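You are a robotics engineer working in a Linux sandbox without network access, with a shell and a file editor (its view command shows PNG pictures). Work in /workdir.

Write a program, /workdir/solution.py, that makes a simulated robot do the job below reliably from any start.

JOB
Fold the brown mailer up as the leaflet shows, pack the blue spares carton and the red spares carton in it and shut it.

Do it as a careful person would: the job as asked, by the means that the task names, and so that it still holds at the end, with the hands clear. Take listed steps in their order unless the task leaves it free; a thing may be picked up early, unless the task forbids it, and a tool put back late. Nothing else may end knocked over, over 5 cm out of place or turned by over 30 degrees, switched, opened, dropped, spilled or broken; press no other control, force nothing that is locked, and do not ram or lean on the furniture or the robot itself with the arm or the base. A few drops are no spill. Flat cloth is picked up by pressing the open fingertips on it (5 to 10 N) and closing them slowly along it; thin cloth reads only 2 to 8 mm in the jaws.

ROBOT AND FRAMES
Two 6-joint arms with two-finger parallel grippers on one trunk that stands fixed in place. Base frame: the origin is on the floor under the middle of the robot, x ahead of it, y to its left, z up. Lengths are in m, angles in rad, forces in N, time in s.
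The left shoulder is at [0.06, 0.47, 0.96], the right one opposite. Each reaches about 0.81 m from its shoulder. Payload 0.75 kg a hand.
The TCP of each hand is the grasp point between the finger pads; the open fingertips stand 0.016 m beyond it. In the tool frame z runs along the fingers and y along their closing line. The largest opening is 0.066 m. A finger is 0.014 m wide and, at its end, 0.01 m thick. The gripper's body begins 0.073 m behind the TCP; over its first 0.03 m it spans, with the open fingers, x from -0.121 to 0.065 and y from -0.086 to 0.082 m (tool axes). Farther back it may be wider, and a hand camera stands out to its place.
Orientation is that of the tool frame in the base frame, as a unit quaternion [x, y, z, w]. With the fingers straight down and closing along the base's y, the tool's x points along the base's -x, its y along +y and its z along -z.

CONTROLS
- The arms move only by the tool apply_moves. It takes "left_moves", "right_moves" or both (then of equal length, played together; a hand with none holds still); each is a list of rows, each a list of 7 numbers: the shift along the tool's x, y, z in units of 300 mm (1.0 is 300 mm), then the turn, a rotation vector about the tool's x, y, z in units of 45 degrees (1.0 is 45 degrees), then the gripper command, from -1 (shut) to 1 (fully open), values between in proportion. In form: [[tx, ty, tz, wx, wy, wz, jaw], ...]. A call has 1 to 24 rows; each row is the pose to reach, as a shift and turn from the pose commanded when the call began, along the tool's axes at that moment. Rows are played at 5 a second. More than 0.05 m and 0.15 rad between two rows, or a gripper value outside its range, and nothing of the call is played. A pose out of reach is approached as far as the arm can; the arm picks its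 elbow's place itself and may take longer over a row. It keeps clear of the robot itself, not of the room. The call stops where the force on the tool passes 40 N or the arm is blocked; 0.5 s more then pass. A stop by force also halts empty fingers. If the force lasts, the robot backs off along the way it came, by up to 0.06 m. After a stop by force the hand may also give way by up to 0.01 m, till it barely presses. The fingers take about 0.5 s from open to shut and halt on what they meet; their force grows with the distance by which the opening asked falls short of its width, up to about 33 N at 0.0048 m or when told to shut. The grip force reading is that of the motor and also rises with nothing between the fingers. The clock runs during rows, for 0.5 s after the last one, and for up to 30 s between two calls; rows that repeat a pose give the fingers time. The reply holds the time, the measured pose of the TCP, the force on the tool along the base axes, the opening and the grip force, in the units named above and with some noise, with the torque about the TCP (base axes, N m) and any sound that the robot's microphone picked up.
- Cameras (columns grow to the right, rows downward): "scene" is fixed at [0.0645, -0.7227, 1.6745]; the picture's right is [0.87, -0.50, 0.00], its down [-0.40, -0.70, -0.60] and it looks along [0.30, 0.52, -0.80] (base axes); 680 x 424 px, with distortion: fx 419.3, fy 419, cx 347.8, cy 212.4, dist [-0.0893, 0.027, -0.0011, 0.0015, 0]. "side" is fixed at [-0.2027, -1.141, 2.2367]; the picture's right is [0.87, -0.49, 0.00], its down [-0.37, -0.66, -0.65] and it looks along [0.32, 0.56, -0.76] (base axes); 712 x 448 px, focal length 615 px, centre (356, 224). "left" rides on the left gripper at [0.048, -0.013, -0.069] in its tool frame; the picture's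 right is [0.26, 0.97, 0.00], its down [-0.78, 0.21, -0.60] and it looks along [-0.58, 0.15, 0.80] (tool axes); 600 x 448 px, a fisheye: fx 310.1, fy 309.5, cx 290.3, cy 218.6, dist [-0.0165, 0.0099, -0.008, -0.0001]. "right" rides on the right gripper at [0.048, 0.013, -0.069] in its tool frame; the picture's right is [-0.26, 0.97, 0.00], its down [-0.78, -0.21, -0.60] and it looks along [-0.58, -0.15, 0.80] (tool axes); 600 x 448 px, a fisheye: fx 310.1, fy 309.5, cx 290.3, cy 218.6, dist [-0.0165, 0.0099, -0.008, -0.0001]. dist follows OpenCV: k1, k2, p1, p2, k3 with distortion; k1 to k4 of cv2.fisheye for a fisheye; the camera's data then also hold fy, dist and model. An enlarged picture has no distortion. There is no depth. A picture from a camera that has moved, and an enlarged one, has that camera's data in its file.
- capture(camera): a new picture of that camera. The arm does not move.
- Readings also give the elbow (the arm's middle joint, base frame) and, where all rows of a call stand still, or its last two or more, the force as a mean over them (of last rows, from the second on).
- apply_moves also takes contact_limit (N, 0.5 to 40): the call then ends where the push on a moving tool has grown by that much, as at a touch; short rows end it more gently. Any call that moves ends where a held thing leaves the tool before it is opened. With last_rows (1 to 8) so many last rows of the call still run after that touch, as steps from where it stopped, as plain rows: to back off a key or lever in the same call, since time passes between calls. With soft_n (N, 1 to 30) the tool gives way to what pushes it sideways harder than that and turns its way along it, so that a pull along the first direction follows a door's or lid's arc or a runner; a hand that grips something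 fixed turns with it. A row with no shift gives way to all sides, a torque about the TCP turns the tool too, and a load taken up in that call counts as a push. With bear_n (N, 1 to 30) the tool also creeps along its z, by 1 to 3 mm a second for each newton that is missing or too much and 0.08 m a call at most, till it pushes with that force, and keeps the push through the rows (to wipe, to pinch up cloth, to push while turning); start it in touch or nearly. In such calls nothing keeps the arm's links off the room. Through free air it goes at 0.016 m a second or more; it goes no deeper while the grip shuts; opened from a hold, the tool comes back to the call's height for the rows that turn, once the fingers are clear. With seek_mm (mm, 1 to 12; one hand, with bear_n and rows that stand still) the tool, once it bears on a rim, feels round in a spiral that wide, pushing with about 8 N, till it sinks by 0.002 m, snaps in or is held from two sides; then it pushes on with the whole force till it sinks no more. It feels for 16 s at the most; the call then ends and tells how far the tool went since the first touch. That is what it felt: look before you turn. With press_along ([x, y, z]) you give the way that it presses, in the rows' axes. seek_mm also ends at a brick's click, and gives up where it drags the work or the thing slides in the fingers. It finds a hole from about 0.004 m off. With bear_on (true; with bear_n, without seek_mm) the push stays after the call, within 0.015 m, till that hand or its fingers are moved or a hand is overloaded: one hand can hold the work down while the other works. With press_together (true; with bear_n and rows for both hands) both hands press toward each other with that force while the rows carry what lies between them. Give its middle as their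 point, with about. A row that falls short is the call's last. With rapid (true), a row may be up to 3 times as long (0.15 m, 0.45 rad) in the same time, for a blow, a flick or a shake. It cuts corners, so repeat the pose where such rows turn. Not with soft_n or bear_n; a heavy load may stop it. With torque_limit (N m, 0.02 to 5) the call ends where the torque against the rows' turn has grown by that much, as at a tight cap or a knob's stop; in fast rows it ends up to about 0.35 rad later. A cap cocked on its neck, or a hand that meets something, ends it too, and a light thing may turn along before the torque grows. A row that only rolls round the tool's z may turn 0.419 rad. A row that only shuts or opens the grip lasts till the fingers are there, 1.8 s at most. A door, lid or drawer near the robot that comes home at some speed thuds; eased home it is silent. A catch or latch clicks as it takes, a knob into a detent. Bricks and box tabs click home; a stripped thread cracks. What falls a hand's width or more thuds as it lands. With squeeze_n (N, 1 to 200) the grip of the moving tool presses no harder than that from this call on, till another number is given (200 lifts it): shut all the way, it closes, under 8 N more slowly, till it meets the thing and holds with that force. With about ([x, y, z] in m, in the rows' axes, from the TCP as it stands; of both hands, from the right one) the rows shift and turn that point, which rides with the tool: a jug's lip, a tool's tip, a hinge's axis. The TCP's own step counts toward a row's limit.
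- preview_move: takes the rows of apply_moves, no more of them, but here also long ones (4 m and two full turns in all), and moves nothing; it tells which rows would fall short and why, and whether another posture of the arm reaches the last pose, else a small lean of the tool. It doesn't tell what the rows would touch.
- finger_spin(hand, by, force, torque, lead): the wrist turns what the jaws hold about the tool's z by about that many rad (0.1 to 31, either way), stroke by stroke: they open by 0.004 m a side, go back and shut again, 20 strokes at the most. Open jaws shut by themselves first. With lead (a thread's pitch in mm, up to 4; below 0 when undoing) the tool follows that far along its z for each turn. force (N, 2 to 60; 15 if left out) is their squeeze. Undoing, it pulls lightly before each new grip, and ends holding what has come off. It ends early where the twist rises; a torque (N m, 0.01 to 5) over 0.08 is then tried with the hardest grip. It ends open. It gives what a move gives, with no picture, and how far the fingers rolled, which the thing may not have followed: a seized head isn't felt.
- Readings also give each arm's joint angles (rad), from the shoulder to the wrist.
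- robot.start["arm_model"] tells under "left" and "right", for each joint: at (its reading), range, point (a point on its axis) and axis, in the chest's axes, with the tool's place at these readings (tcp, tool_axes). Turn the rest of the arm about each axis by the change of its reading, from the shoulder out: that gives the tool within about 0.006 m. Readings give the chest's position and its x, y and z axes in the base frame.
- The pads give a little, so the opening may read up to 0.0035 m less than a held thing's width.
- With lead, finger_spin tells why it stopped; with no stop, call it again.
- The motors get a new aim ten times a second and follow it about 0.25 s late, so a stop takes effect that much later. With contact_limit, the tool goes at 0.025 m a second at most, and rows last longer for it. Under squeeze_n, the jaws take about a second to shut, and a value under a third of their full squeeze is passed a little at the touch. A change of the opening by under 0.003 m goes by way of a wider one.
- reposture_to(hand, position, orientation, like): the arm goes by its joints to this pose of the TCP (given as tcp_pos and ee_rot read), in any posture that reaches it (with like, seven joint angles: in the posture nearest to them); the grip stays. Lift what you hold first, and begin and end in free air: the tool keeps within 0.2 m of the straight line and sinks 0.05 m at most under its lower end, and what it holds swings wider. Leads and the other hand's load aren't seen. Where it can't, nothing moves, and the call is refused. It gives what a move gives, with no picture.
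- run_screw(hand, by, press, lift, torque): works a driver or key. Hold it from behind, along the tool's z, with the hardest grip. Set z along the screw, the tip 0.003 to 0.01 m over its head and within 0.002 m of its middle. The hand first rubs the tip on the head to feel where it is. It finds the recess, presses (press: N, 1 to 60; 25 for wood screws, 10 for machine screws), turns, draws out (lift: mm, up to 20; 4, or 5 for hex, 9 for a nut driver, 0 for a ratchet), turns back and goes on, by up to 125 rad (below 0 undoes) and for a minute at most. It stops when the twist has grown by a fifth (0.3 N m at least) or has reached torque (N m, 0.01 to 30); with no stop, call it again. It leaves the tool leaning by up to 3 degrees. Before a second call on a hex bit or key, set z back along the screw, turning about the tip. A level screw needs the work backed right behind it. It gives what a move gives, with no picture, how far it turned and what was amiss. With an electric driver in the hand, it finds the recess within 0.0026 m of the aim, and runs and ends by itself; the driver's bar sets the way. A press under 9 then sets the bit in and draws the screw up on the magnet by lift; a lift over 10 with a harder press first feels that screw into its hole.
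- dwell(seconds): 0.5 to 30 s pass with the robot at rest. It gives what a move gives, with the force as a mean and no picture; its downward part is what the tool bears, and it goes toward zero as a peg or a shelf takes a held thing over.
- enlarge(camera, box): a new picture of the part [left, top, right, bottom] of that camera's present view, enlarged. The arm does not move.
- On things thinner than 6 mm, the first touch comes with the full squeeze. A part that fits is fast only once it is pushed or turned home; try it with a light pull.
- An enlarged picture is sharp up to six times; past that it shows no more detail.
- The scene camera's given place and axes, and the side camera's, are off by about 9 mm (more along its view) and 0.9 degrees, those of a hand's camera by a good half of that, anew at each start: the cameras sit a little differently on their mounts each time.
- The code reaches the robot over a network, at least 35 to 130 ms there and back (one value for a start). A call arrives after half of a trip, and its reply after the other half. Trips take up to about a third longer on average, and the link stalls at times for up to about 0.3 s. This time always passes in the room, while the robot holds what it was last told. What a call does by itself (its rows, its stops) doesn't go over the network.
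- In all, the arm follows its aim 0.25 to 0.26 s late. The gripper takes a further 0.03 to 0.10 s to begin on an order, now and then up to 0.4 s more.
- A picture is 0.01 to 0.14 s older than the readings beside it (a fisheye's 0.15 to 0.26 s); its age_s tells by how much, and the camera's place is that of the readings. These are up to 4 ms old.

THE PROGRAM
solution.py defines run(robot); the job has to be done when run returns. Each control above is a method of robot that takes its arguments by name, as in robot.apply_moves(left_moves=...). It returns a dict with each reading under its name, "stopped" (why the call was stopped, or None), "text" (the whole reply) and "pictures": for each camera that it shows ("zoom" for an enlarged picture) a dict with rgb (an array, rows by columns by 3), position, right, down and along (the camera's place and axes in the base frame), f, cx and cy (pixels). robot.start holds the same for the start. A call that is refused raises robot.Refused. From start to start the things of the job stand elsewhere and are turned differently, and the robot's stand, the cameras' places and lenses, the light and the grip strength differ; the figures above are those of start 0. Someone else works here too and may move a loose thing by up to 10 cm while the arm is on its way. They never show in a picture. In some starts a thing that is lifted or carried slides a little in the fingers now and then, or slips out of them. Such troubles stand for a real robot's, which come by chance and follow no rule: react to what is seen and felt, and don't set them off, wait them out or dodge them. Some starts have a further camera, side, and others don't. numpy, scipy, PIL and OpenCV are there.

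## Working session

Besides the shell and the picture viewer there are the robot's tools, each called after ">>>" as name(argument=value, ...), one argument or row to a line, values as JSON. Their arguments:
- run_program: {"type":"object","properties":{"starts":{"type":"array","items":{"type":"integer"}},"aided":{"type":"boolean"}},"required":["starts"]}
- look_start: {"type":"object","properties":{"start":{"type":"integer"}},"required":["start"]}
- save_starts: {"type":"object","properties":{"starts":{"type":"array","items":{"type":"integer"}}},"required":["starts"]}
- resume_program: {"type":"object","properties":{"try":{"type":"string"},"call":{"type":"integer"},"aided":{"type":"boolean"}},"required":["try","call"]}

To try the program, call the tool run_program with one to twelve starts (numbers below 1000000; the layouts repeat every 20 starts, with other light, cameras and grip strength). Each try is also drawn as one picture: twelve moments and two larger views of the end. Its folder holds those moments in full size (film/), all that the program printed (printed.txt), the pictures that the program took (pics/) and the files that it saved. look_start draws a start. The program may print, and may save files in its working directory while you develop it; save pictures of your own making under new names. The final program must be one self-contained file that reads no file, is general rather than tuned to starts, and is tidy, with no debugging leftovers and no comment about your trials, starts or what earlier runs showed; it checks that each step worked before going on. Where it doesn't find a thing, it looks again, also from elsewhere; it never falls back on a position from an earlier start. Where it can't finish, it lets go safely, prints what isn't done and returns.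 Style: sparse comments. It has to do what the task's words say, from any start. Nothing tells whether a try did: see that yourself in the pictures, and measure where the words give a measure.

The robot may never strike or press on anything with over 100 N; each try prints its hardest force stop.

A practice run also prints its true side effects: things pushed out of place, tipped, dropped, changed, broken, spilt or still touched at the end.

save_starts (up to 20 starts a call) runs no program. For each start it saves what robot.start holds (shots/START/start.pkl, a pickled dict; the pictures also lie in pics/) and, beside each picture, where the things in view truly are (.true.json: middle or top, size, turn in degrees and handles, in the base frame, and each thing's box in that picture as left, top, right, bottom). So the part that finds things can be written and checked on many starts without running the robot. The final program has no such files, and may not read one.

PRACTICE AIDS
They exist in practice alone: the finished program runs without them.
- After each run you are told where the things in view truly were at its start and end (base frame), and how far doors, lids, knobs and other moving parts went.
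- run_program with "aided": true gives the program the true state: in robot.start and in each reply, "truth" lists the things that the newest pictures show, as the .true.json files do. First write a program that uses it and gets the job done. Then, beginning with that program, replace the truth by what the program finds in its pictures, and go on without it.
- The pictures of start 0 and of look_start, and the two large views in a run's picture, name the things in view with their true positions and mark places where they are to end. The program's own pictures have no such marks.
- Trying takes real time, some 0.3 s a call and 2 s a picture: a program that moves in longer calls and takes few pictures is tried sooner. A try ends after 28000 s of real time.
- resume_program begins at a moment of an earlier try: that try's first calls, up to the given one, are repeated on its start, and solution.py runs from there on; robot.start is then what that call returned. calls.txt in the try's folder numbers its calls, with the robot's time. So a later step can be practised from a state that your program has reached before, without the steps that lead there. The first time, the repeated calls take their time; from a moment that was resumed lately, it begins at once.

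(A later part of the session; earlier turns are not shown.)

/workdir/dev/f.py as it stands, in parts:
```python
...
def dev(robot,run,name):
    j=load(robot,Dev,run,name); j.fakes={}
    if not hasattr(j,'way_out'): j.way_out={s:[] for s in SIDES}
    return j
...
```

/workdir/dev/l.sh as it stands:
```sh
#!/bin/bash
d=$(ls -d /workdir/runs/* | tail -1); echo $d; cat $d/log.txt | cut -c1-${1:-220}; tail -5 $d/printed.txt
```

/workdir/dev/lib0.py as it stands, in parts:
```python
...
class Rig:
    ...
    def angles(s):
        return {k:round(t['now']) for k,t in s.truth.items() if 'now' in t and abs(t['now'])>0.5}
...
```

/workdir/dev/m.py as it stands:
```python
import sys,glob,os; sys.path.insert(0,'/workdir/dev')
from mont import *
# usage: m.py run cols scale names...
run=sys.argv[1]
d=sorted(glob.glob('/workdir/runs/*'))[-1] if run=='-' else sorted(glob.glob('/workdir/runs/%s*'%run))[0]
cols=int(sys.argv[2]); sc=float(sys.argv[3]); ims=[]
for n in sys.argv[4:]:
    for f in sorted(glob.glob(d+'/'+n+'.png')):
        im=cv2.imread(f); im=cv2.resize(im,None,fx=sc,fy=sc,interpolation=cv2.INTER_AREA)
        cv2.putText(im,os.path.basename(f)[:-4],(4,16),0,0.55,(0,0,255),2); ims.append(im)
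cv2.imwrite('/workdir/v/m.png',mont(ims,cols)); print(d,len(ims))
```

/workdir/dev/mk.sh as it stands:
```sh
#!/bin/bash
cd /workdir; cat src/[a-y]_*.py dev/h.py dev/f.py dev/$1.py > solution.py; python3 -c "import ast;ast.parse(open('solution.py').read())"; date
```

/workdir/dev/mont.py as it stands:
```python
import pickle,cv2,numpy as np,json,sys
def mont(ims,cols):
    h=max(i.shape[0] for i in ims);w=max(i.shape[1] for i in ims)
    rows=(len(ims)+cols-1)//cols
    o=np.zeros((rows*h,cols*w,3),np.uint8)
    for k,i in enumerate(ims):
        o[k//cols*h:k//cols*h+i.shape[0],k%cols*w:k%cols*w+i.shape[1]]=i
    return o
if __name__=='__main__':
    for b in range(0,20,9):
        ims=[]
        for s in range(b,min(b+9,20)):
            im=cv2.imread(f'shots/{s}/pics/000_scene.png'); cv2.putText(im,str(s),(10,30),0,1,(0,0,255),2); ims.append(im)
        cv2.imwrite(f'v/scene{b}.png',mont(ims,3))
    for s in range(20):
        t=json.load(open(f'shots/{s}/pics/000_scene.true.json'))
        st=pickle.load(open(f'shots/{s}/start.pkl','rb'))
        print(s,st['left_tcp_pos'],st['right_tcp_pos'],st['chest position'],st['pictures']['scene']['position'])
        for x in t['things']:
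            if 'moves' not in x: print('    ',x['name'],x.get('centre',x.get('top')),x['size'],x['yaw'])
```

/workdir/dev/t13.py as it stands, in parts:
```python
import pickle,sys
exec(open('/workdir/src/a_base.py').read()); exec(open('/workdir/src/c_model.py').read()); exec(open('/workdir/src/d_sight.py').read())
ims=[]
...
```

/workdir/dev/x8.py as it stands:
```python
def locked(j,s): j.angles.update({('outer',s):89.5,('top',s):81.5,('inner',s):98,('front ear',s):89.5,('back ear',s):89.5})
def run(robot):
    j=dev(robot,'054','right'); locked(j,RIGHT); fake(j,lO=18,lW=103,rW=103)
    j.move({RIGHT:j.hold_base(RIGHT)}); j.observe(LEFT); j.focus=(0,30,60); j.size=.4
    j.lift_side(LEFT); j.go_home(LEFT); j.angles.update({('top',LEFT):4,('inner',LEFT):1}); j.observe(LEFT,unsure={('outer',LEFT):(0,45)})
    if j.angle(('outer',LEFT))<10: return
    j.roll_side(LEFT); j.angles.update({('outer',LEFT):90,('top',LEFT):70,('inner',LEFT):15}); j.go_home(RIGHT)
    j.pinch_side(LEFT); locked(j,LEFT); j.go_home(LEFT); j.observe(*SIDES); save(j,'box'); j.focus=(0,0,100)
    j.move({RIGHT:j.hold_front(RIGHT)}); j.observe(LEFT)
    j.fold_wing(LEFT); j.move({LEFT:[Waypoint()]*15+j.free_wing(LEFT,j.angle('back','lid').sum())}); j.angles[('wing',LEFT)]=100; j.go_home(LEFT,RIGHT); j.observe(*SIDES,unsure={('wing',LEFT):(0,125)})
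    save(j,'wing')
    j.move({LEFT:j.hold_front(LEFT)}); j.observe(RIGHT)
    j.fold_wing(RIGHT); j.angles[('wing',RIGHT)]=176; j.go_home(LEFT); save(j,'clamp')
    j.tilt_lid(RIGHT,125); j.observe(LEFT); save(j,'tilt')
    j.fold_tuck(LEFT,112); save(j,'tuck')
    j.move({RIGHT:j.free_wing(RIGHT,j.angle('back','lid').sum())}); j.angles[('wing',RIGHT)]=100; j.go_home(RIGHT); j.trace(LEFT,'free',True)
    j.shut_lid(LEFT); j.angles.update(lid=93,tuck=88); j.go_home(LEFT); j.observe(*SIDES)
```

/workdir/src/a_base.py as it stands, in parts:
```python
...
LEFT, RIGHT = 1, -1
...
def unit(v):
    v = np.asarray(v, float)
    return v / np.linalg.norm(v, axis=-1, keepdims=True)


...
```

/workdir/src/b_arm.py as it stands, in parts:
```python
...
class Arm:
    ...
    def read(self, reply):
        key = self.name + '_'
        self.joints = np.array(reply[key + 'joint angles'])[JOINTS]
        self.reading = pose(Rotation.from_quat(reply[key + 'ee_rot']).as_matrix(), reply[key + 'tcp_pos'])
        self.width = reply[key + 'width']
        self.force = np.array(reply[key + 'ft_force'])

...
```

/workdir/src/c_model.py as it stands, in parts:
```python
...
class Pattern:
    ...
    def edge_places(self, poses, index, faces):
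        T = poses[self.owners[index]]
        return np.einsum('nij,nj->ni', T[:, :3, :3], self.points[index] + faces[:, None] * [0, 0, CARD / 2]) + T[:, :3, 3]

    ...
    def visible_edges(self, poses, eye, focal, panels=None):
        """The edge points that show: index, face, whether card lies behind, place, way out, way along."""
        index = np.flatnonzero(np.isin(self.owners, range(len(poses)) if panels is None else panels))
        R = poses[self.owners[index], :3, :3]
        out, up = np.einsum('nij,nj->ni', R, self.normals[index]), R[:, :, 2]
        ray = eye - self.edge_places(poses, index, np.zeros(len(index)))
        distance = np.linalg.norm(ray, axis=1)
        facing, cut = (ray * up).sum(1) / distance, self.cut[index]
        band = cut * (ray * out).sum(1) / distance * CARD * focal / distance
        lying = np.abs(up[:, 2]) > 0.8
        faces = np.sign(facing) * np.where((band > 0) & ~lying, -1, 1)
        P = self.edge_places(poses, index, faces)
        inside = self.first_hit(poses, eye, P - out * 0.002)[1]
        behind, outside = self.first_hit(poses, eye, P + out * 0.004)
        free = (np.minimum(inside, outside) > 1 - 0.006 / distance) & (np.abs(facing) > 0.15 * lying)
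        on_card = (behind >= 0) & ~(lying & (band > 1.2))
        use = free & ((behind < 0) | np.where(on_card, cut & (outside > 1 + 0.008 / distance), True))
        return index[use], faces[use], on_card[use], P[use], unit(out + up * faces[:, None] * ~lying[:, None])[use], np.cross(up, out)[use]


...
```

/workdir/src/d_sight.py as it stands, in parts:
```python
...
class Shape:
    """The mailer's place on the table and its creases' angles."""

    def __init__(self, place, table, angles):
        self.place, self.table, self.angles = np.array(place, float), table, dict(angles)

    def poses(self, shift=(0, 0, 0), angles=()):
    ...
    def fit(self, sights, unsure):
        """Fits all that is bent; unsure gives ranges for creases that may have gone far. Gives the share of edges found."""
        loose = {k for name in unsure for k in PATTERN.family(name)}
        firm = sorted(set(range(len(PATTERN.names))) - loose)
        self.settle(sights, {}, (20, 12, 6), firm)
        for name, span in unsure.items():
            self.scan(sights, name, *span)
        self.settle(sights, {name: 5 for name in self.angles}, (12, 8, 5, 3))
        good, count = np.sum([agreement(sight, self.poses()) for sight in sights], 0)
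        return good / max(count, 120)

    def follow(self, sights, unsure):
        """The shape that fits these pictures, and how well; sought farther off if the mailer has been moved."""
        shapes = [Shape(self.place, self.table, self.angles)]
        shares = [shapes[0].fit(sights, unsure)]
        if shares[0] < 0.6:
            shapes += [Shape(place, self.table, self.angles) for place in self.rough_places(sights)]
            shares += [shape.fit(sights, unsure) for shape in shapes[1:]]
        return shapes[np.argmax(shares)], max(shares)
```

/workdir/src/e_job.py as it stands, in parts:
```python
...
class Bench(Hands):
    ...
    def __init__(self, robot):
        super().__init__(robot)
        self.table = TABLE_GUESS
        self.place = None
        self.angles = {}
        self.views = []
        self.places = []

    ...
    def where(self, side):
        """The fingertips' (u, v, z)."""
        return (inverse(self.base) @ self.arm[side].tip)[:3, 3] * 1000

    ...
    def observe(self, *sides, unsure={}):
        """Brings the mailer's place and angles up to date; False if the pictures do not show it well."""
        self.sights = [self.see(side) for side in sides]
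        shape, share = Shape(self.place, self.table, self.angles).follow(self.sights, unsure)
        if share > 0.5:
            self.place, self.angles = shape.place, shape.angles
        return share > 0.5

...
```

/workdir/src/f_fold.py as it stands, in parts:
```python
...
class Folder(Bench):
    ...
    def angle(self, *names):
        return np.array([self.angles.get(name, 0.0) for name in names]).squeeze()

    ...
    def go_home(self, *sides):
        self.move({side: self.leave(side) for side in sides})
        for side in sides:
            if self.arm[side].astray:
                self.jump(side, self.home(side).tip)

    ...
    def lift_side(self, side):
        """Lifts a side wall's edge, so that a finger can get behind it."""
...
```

View /workdir/v/m.png

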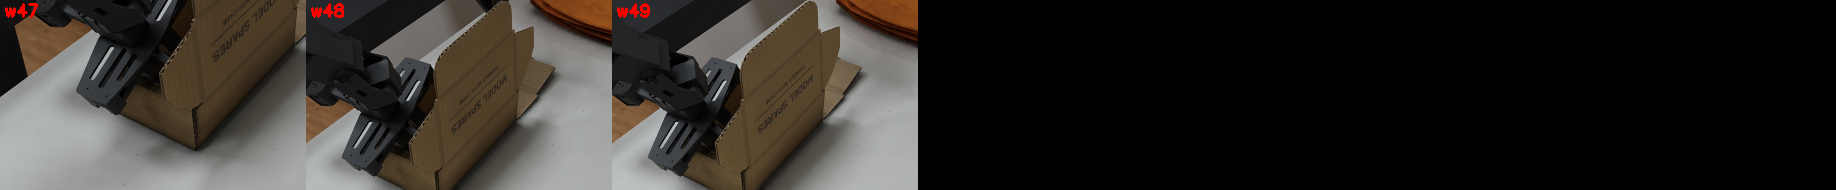

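```bash
cd /workdir && python3 - <<'E'
s=open('src/c_model.py').read()
s=s.replace("""        faces = np.sign(facing) * np.where((band > 0) & ~lying, -1, 1)
        P = self.edge_places(poses, index, faces)
""","""        far = (band > 0) & ~lying
        P = self.edge_places(poses, index, np.sign(facing) * np.where(far, -1, 1))
""")
s=s.replace("""        return index[use], faces[use]""","""        faces = np.sign(facing) * np.where(far & (on_card | (out[:, 2] > 0.6)), -1, 1)
        P = self.edge_places(poses, index, faces)
        return index[use], faces[use]""")
s=s.replace("unit(out + up * faces[:, None] * ~lying[:, None])[use]","unit(out + up * (faces * ~lying * (band <= 0) - np.sign(facing) * far)[:, None])[use]")
open('src/c_model.py','w').write(s)
s=open('src/d_sight.py').read()
s=s.replace("""    def __init__(self, place, table, angles):
        self.place, self.table, self.angles = np.array(place, float), table, dict(angles)
""","""    def __init__(self, place, table, angles, locked=()):
        self.place, self.table, self.angles, self.locked = np.array(place, float), table, dict(angles), locked
""")
s=s.replace("{name: 5 for name in self.angles}","{name: 5 for name in self.angles if name not in self.locked}")
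s=s.replace("Shape(self.place, self.table, self.angles)]","Shape(self.place, self.table, self.angles, self.locked)]").replace("Shape(place, self.table, self.angles) for","Shape(place, self.table, self.angles, self.locked) for")
open('src/d_sight.py','w').write(s)
s=open('src/e_job.py').read()
s=s.replace("Shape(self.place, self.table, self.angles).follow","Shape(self.place, self.table, self.angles, self.locked).follow").replace("        self.angles = {}\n","        self.angles = {}\n        self.locked = set()\n")
open('src/e_job.py','w').write(s)
s=open('dev/f.py').read()
s=s.replace("j.fakes={}","j.fakes={}; j.locked=getattr(j,'locked',set())")
open('dev/f.py','w').write(s)
E
dev/mk.sh x8; sed -i 's/>2.5}/>1.9}/' dev/t22.py; python3 dev/t22.py 053,055 2
```

```text
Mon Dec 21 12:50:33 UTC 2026
053 o15 2     ['rBE'] share 0.85 [ 3.3 -2.5 -0.5] {} 0.3s
053 o18 1     ['lFE'] share 0.80 [ 4.  -2.5 -0.6] {} 0.2s
053 o21 1     ['F'] share 0.82 [ 4.2 -2.7 -0.5] {'lFE': -108} 0.2s
053 o24 1     ['F'] share 0.83 [ 3.8 -2.5 -0.2] {} 0.2s
053 o27 1 BIG ['B'] share 0.78 [ 3.4 -1.5 -0.3] {'lBE': 3, 'rFE': -111} 3.0s
053 o29 1 BIG ['F'] share 0.78 [ 4.4 -1.4 -0.4] {'lBE': 5} 2.3s
053 o31 1     ['F'] share 0.79 [ 3.4 -1.8 -0.3] {'lBE': 5} 0.2s
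053 o32 2     ['lFE'] share 0.81 [ 3.1 -2.9 -0.3] {} 0.3s
053 o33 1     ['rBE'] share 0.74 [ 3.1 -2.5 -0.3] {'lBE': 4} 0.2s
053 o35 1     ['rFE'] share 0.59 [ 3.  -1.7 -0.5] {'lBE': 2, 'Lid': 2, 'rBE': -2} 2.3s
053 o46 2     ['rFE'] share 0.66 [ 3.6 -2.  -0.1] {'rI': 46, 'rTp': 31, 'T': -3, 'rO': 41, 'rFE': 5} 0.3s
055 o47 1     ['B'] share 0.84 [ 3.6 -2.5 -0.8] {'rO': -5, 'rTp': -5, 'Lid': 2} 0.4s
055 o49 1     ['lBE'] share 0.79 [ 4.1 -2.9 -0.5] {'rO': -6, 'rTp': -8, 'rBE': -2} 0.2s
```

```bash
cd /workdir && python3 - <<'E'
s=open('dev/x8.py').read()
s=s.replace("('back ear',s):89.5})","('back ear',s):89.5}); j.locked|={(n,s) for n in('outer','top','inner','front ear','back ear')}")
s=s.replace("""    j.lift_side(LEFT); j.go_home(LEFT); j.angles.update({('top',LEFT):4,('inner',LEFT):1}); j.observe(LEFT,unsure={('outer',LEFT):(0,45)})
    if j.angle(('outer',LEFT))<10: return
""","""    j.angles.update({('top',LEFT):0,('inner',LEFT):0})
    for k in range(3):
        j.lift_side(LEFT); j.go_home(LEFT); j.observe(LEFT,unsure={('outer',LEFT):(0,45)})
        if j.angle(('outer',LEFT))>10: break
    else: return
""")
open('dev/x8.py','w').write(s)
E
dev/mk.sh x8; python3 dev/dry.py | cut -c1-100 | tail -n 2
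```

```text
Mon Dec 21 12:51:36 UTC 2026
14 hh57 | l ->[-40,0,59] q3>80 q4 0..0 q5>63 q6 143..143 body(5,rail,lid) fing(-14,f-13,lid) z140 x0
38 hh26 | l ->[-20,200,175] q3>75 q4 0..0 q5>63 q6 -56..143 body(77,smallcam,tuck) fing(-4,f-10,lid)
```

>>> resume_program(
  try="054_start19",
  call=232,
  aided=true,
)

```text
start 19: the program ran to its end; ended at 702 s after 94 calls; force stops 0; side effects: none; picture: runs/056_start19/film.png
truly, at the start (base frame, m): brown mailer middle [0.351, 0.015, 0.741], turned -65.0 degrees; blue spares carton middle [0.625, -0.107, 0.748], turned 157.0 degrees; brown mailer inside top [0.354, 0.017, 0.743], turned -65.0 degrees; red spares carton middle [0.524, -0.144, 0.748], turned -38.0 degrees; brown mailer right inner wall middle [0.429, -0.154, 0.741], turned to -0.0 degrees (shut 90.0, open 0.0); brown mailer right wall top middle [0.416, -0.126, 0.741], turned to -0.0 degrees (shut 90.0, open 0.0); brown mailer right outer wall middle [0.402, -0.096, 0.741], turned to -0.0 degrees (shut 90.0, open 0.0); brown mailer right front ear middle [0.326, -0.12, 0.741], turned to -0.0 degrees (shut 90.0, open 0.0); fifth rib middle [0.459, -0.373, 0.762], turned 0.0 degrees; third rib middle [0.491, -0.369, 0.762], turned 0.0 degrees; brown mailer left outer wall middle [0.3, 0.126, 0.741], turned to -0.0 degrees (shut 90.0, open 0.0); brown mailer right back ear middle [0.47, -0.054, 0.741], turned to 0.0 degrees (shut 90.0, open 0.0); brown mailer left wall top middle [0.286, 0.156, 0.741], turned to -0.0 degrees (shut 90.0, open 0.0); brown mailer left back ear middle [0.376, 0.15, 0.741], turned to 0.0 degrees (shut 90.0, open 0.0); brown mailer left inner wall middle [0.273, 0.184, 0.741], turned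 to -0.0 degrees (shut 90.0, open 0.0); seventh rib middle [0.523, -0.377, 0.762], turned 0.0 degrees
truly, at the end (base frame, m): brown mailer middle [0.455, 0.015, 0.793], turned -57.0 degrees; blue spares carton middle [0.625, -0.107, 0.748], turned 157.0 degrees; brown mailer inside top [0.457, 0.016, 0.789], turned -57.0 degrees; red spares carton middle [0.524, -0.144, 0.748], turned -38.0 degrees; brown mailer left wall top middle [0.421, 0.15, 0.794], turned to 54.6 degrees (shut 90.0, open 0.0); brown mailer front wall middle [0.478, 0.03, 0.847], turned to 87.4 degrees (shut 90.0, open 0.0); brown mailer left outer wall middle [0.411, 0.121, 0.794], turned to 47.6 degrees (shut 90.0, open 0.0); brown mailer left front ear middle [0.429, 0.105, 0.824], turned to 89.1 degrees (shut 90.0, open 0.0); brown mailer left inner wall middle [0.447, 0.134, 0.795], turned to 57.7 degrees (shut 90.0, open 0.0); brown mailer right outer wall middle [0.531, -0.047, 0.794], turned to 89.5 degrees (shut 90.0, open 0.0); brown mailer right inner wall middle [0.529, -0.04, 0.794], turned to 97.3 degrees (shut 90.0, open 0.0); brown mailer left back ear middle [0.43, 0.106, 0.764], turned to 88.9 degrees (shut 90.0, open 0.0); brown mailer right wall top middle [0.554, -0.028, 0.795], turned to 81.9 degrees (shut 90.0, open 0.0); brown mailer left lid wing middle [0.49, 0.161, 0.746], turned to 0.9 degrees (shut 90.0, open 0.0); brown mailer back wall middle [0.481, 0.032, 0.741], turned to 88.4 degrees (shut 90.0, open 0.0); folded orange t-shirt middle [0.385, 0.495, 0.771], turned -89.0 degrees
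truly, parts that move: brown mailer right inner wall turns from 90 (shut) to 0 (open) degrees: -0 at the start, -0 to 97.8 on the way, 97.3 at the end; brown mailer right wall top turns from 90 (shut) to 0 (open) degrees: -0 at the start, -0 to 81.9 on the way, 81.9 at the end; brown mailer right outer wall turns from 90 (shut) to 0 (open) degrees: -0 at the start, -0 to 89.5 on the way, 89.5 at the end; brown mailer right front ear turns from 90 (shut) to 0 (open) degrees: -0 at the start, -0 to 89.4 on the way, 89.4 at the end; brown mailer left outer wall turns from 90 (shut) to 0 (open) degrees: -0 at the start, -0 to 90.6 on the way, 47.6 at the end; brown mailer right back ear turns from 90 (shut) to 0 (open) degrees: 0 at the start, 0 to 89.4 on the way, 89.4 at the end; brown mailer left wall top turns from 90 (shut) to 0 (open) degrees: -0 at the start, -0.3 to 89.1 on the way, 54.6 at the end; brown mailer left back ear turns from 90 (shut) to 0 (open) degrees: 0 at the start, 0 to 93 on the way, 88.9 at the end
```

```bash
cd /workdir && dev/l.sh 200 | sed 's/rBE=89 rFE=89 rI=98 rO=90 rTp=81//; s/lBE=89 lFE=89 lI=98 lO=90 lTp=81//'; python3 dev/m.py - 6 0.45 'w*'
```

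```text
/workdir/runs/056_start19
## o47 236 OK moved [-0.4, -0.1, -0.1] B=85 F=88 Lid=8 T=-2 lBE=91 lFE=95 rBE=90 rFE=90 rI=98 rO=90 rTp=82
   w47 touch l [-28.6, 233.8, 0.4] e [-6.6, 10.9, -0.1] w 0.1 g 24.8 B=86 F=87 Lid=6 lFE=97   | box err -3 3 0.8 tilt 0
   w48 stroke l [-28.8, 163.8, 96.8] e [-6.8, -1.3, -4.5] w 0.1 g 25.1 B=86 F=87 Lid=6 lFE=97 lI=-2 lTp=5   | box err -3 3 0.8 tilt 0
## o49 244 OK moved [-0.0, 1.1, 0.1] B=85 F=88 Lid=7 T=-2 lBE=92 lFE=97 lO=5 rBE=90 rFE=90 rI=98 rO=90 rTp=82
   w49 touch l [-27.0, 237.3, 0.3] e [-5.0, 11.4, -0.7] w 0.0 g 25.3 B=86 F=87 Lid=6 lFE=97 lI=-2 lO=4 lTp=5   | box err -3 3 0.6 tilt 0
   w50 stroke l [-30.2, 166.6, 85.2] e [-8.2, 1.3, -6.1] w 0.0 g 25.4 B=86 F=87 lFE=97 lI=13 lO=33 lTp=32   | box err -3 3 0.6 tilt 0
## o51 252 OK moved [0.4, -0.5, -0.0] B=85 F=88 Lid=7 T=-2 lBE=90(93) lFE=96 lI=3 lO=15 lTp=5 rBE=90 rFE=90 rI=98 rO=90 rTp=82
   w52 outer up l [-17.6, 102.3, 77.2] e [-8.5, -0.1, -8.1] w 42.0 g 0.1 B=86 F=87 lFE=97 lI=11 lO=80 lTp=53   | box err -4 3 0.7 tilt 0
   w53 over l [-15.1, 77.4, 51.6] e [-7.0, 3.4, -8.9] w 42.0 g 0.1 B=86 F=87 lBE=93 lFE=97 lI=9 lO=91 lTp=88   | box err -4 3 0.7 tilt 0
   w54 pinch l [-21.4, 89.9, 10.5] e [-7.4, -0.1, -5.5] w 8.6 g 12.6 B=86 F=87 Lid=6 lBE=90 lFE=90 lI=110 lO=90 lTp=70 rI=98 rTp=82  | box err -9 1 -0.3 tilt 0
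## o55 267 BAD moved [0.0, 0.0, 0.0] B=85 F=88 Lid=7 T=-2 lBE=90 lFE=90 lI=98(57) lO=90(51) lTp=82(54) rBE=90 rFE=90 rI=98 rO=90 rTp=82
CHECKPOINT box call 267 t 565.9
## o56 271 BAD moved [0.0, 0.0, 0.0] B=85 F=88 Lid=7 T=-2 lBE=90 lFE=90 lI=98(57) lO=90(51) lTp=82(54) rBE=90 rFE=90 rI=98 rO=90 rTp=82
   w57 wing l [51.0, 104.4, 98.7] e [-9.8, -4.3, -7.7] w 49.9 g 0.0 B=86 F=87 lBE=88 lFE=89 lI=58 lO=52 lTp=55 rBE=89 rFE=89 rI=98 rO=90  | box err 27 -24 17.7 tilt 86
   w58 wing l [49.3, 72.9, 103.9] e [-6.0, -0.5, -7.2] w 49.9 g 0.5 B=86 F=87 Lid=5 lBE=88 lFE=89 lI=58 lO=53 lTp=55 rBE=89 rI=98 rO=90  | box err 38 -31 17.7 tilt 91
   w59 wing flat l [50.6, 55.0, 108.1] e [-5.4, 1.0, -9.3] w 0.0 g 25.8 B=87 F=87 Lid=5 lBE=89 lFE=89 lI=58 lO=53 lTp=54 rBE=89 rFE=89  | box err 66 -72 30.7 tilt 87
## o60 286 BAD moved [0.0, 0.0, 0.0] B=85 F=88 Lid=7 T=-2 lBE=90 lFE=90 lI=98(58) lO=90(47) lTp=82(55) lW=100(1) rBE=90 rFE=90 rI=98 rO=90 rTp=82
CHECKPOINT wing call 286 t 614.1
## o61 290 BAD moved [0.0, 0.0, 0.0] B=85 F=88 Lid=7(4) T=-2 lBE=90 lFE=90 lI=98(58) lO=90(47) lTp=82(55) lW=100(1) rBE=90 rFE=90 rI=98 rO=90 rTp=82
   w62 wing r [56.8, -101.5, 112.8] e [-3.9, 7.2, 6.3] w 49.9 g 0.0 B=88 F=87 lBE=89 lFE=89 lI=58 lO=48 lTp=55 rBE=89 rI=97 rO=90 rTp=82  | box err 70 -71 32.7 tilt 88
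   w63 wing r [54.5, -70.8, 114.4] e [-0.7, 2.6, 3.3] w 49.9 g 0.0 B=88 F=87 Lid=5 lBE=89 lFE=89 lI=58 lO=48 lTp=55 rBE=89 rI=97 rO=90 rTp=82  | box err 70 -71 32.7 tilt 88
   w64 wing flat r [56.2, -54.0, 115.4] e [0.1, 0.0, -1.9] w 0.0 g 25.9 B=88 F=87 Lid=5 lBE=89 lFE=89 lI=58 lO=48 lTp=55 rBE=89 rI=97 rO=90 rTp=82  | box err 70 -71 32.7 tilt 88
CHECKPOINT clamp call 300 t 656.1
## o65 303 BAD moved [0.0, 0.0, 0.0] B=85(87) F=88 Lid=40(4) T=-2 lBE=90 lFE=90 lI=98(58) lO=90(47) lTp=82(54) lW=100 rBE=90 rFE=90 rI=98 rO=90 rTp=82 rW=176
CHECKPOINT tilt call 303 t 658.8
   w66 tuck l [-16.1, 1.4, 131.6] e [-7.2, 1.4, -12.1] w 38.8 g 0.0 B=88 F=87 Lid=5 lBE=89 lFE=89 lI=58 lO=48 lTp=55 rBE=89 rI=97 rO=90 rTp=82  | box err 70 -54 31.7 tilt 88
    holder r [21.8, -56.0, 103.9] e [-1.3, -2.0, -2.7] w 0.0 g 26.4 B=88 F=87 Lid=5 lBE=89 lFE=89 lI=58 lO=48 lTp=55 rBE=89 rI=97 rO=90 rTp=82  | box err 70 -54 31.7 tilt 88
   w67 tuck l [-0.6, 2.8, 110.7] e [-3.0, 2.8, -4.4] w 38.8 g 0.1 B=88 F=87 lBE=89 lFE=89 lI=58 lO=48 lTp=55 rBE=89 rI=97 rO=90 rTp=82  | box err 73 -56 31.7 tilt 88
    holder r [13.6, -49.8, 104.6] e [-9.5, 4.2, -2.0] w 0.0 g 25.8 B=88 F=87 lBE=89 lFE=89 lI=58 lO=48 lTp=55 rBE=89 rI=97 rO=90 rTp=82  | box err 73 -56 31.7 tilt 88
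CHECKPOINT tuck call 309 t 673.0
   w68 free l [0.2, 2.3, 110.9] e [-2.2, 2.3, -4.2] w 38.7 g 0.1 B=88 F=87 Lid=5 lBE=89 lFE=89 lI=58 lO=48 lTp=55 rI=97 rO=90 rTp=82  | box err 74 -57 31.7 tilt 88
   w69 arc l [-21.8, -5.2, 94.8] e [-8.5, -5.2, 1.6] w 39.0 g 0.1 B=88 F=87 Lid=5 lBE=89 lFE=89 lI=58 lO=48 lTp=55 rFE=89 rI=97 rO=90  | box err 63 -62 31.7 tilt 76
   w70 arc l [-27.5, -0.1, 73.3] e [-8.0, -0.1, -1.9] w 39.0 g 0.1 B=88 F=87 Lid=5 lBE=89 lFE=89 lI=58 lO=48 lTp=55 rBE=89 rI=97 rO=90  | box err 72 -55 29.7 tilt 90
   w71 open l [-43.2, 4.2, 67.8] e [-7.1, 4.2, -11.4] w 65.8 g 0.1 B=88 F=87 Lid=5 lBE=89 lFE=89 lI=58 lO=48 lTp=55 rBE=89 rI=97 rO=90  | box err 71 -55 29.7 tilt 88
   w72 down l [-49.4, 6.9, 41.2] e [-10.2, 6.9, -17.5] w 65.8 g 0.1 B=88 F=87 Lid=5 lBE=89 lFE=89 lI=58 lO=48 lTp=55 rBE=89 rI=97 rO=90  | box err 71 -55 29.7 tilt 88
## o73 326 BAD moved [0.0, 0.0, 0.0] B=85(88) F=88 Lid=93 T=88 lBE=90 lFE=90 lI=98(57) lO=90(47) lTp=82(54) lW=100(0) rBE=90 rFE=90 rI=98 rO=90 rTp=82 rW=100
/workdir/runs/056_start19 27
```

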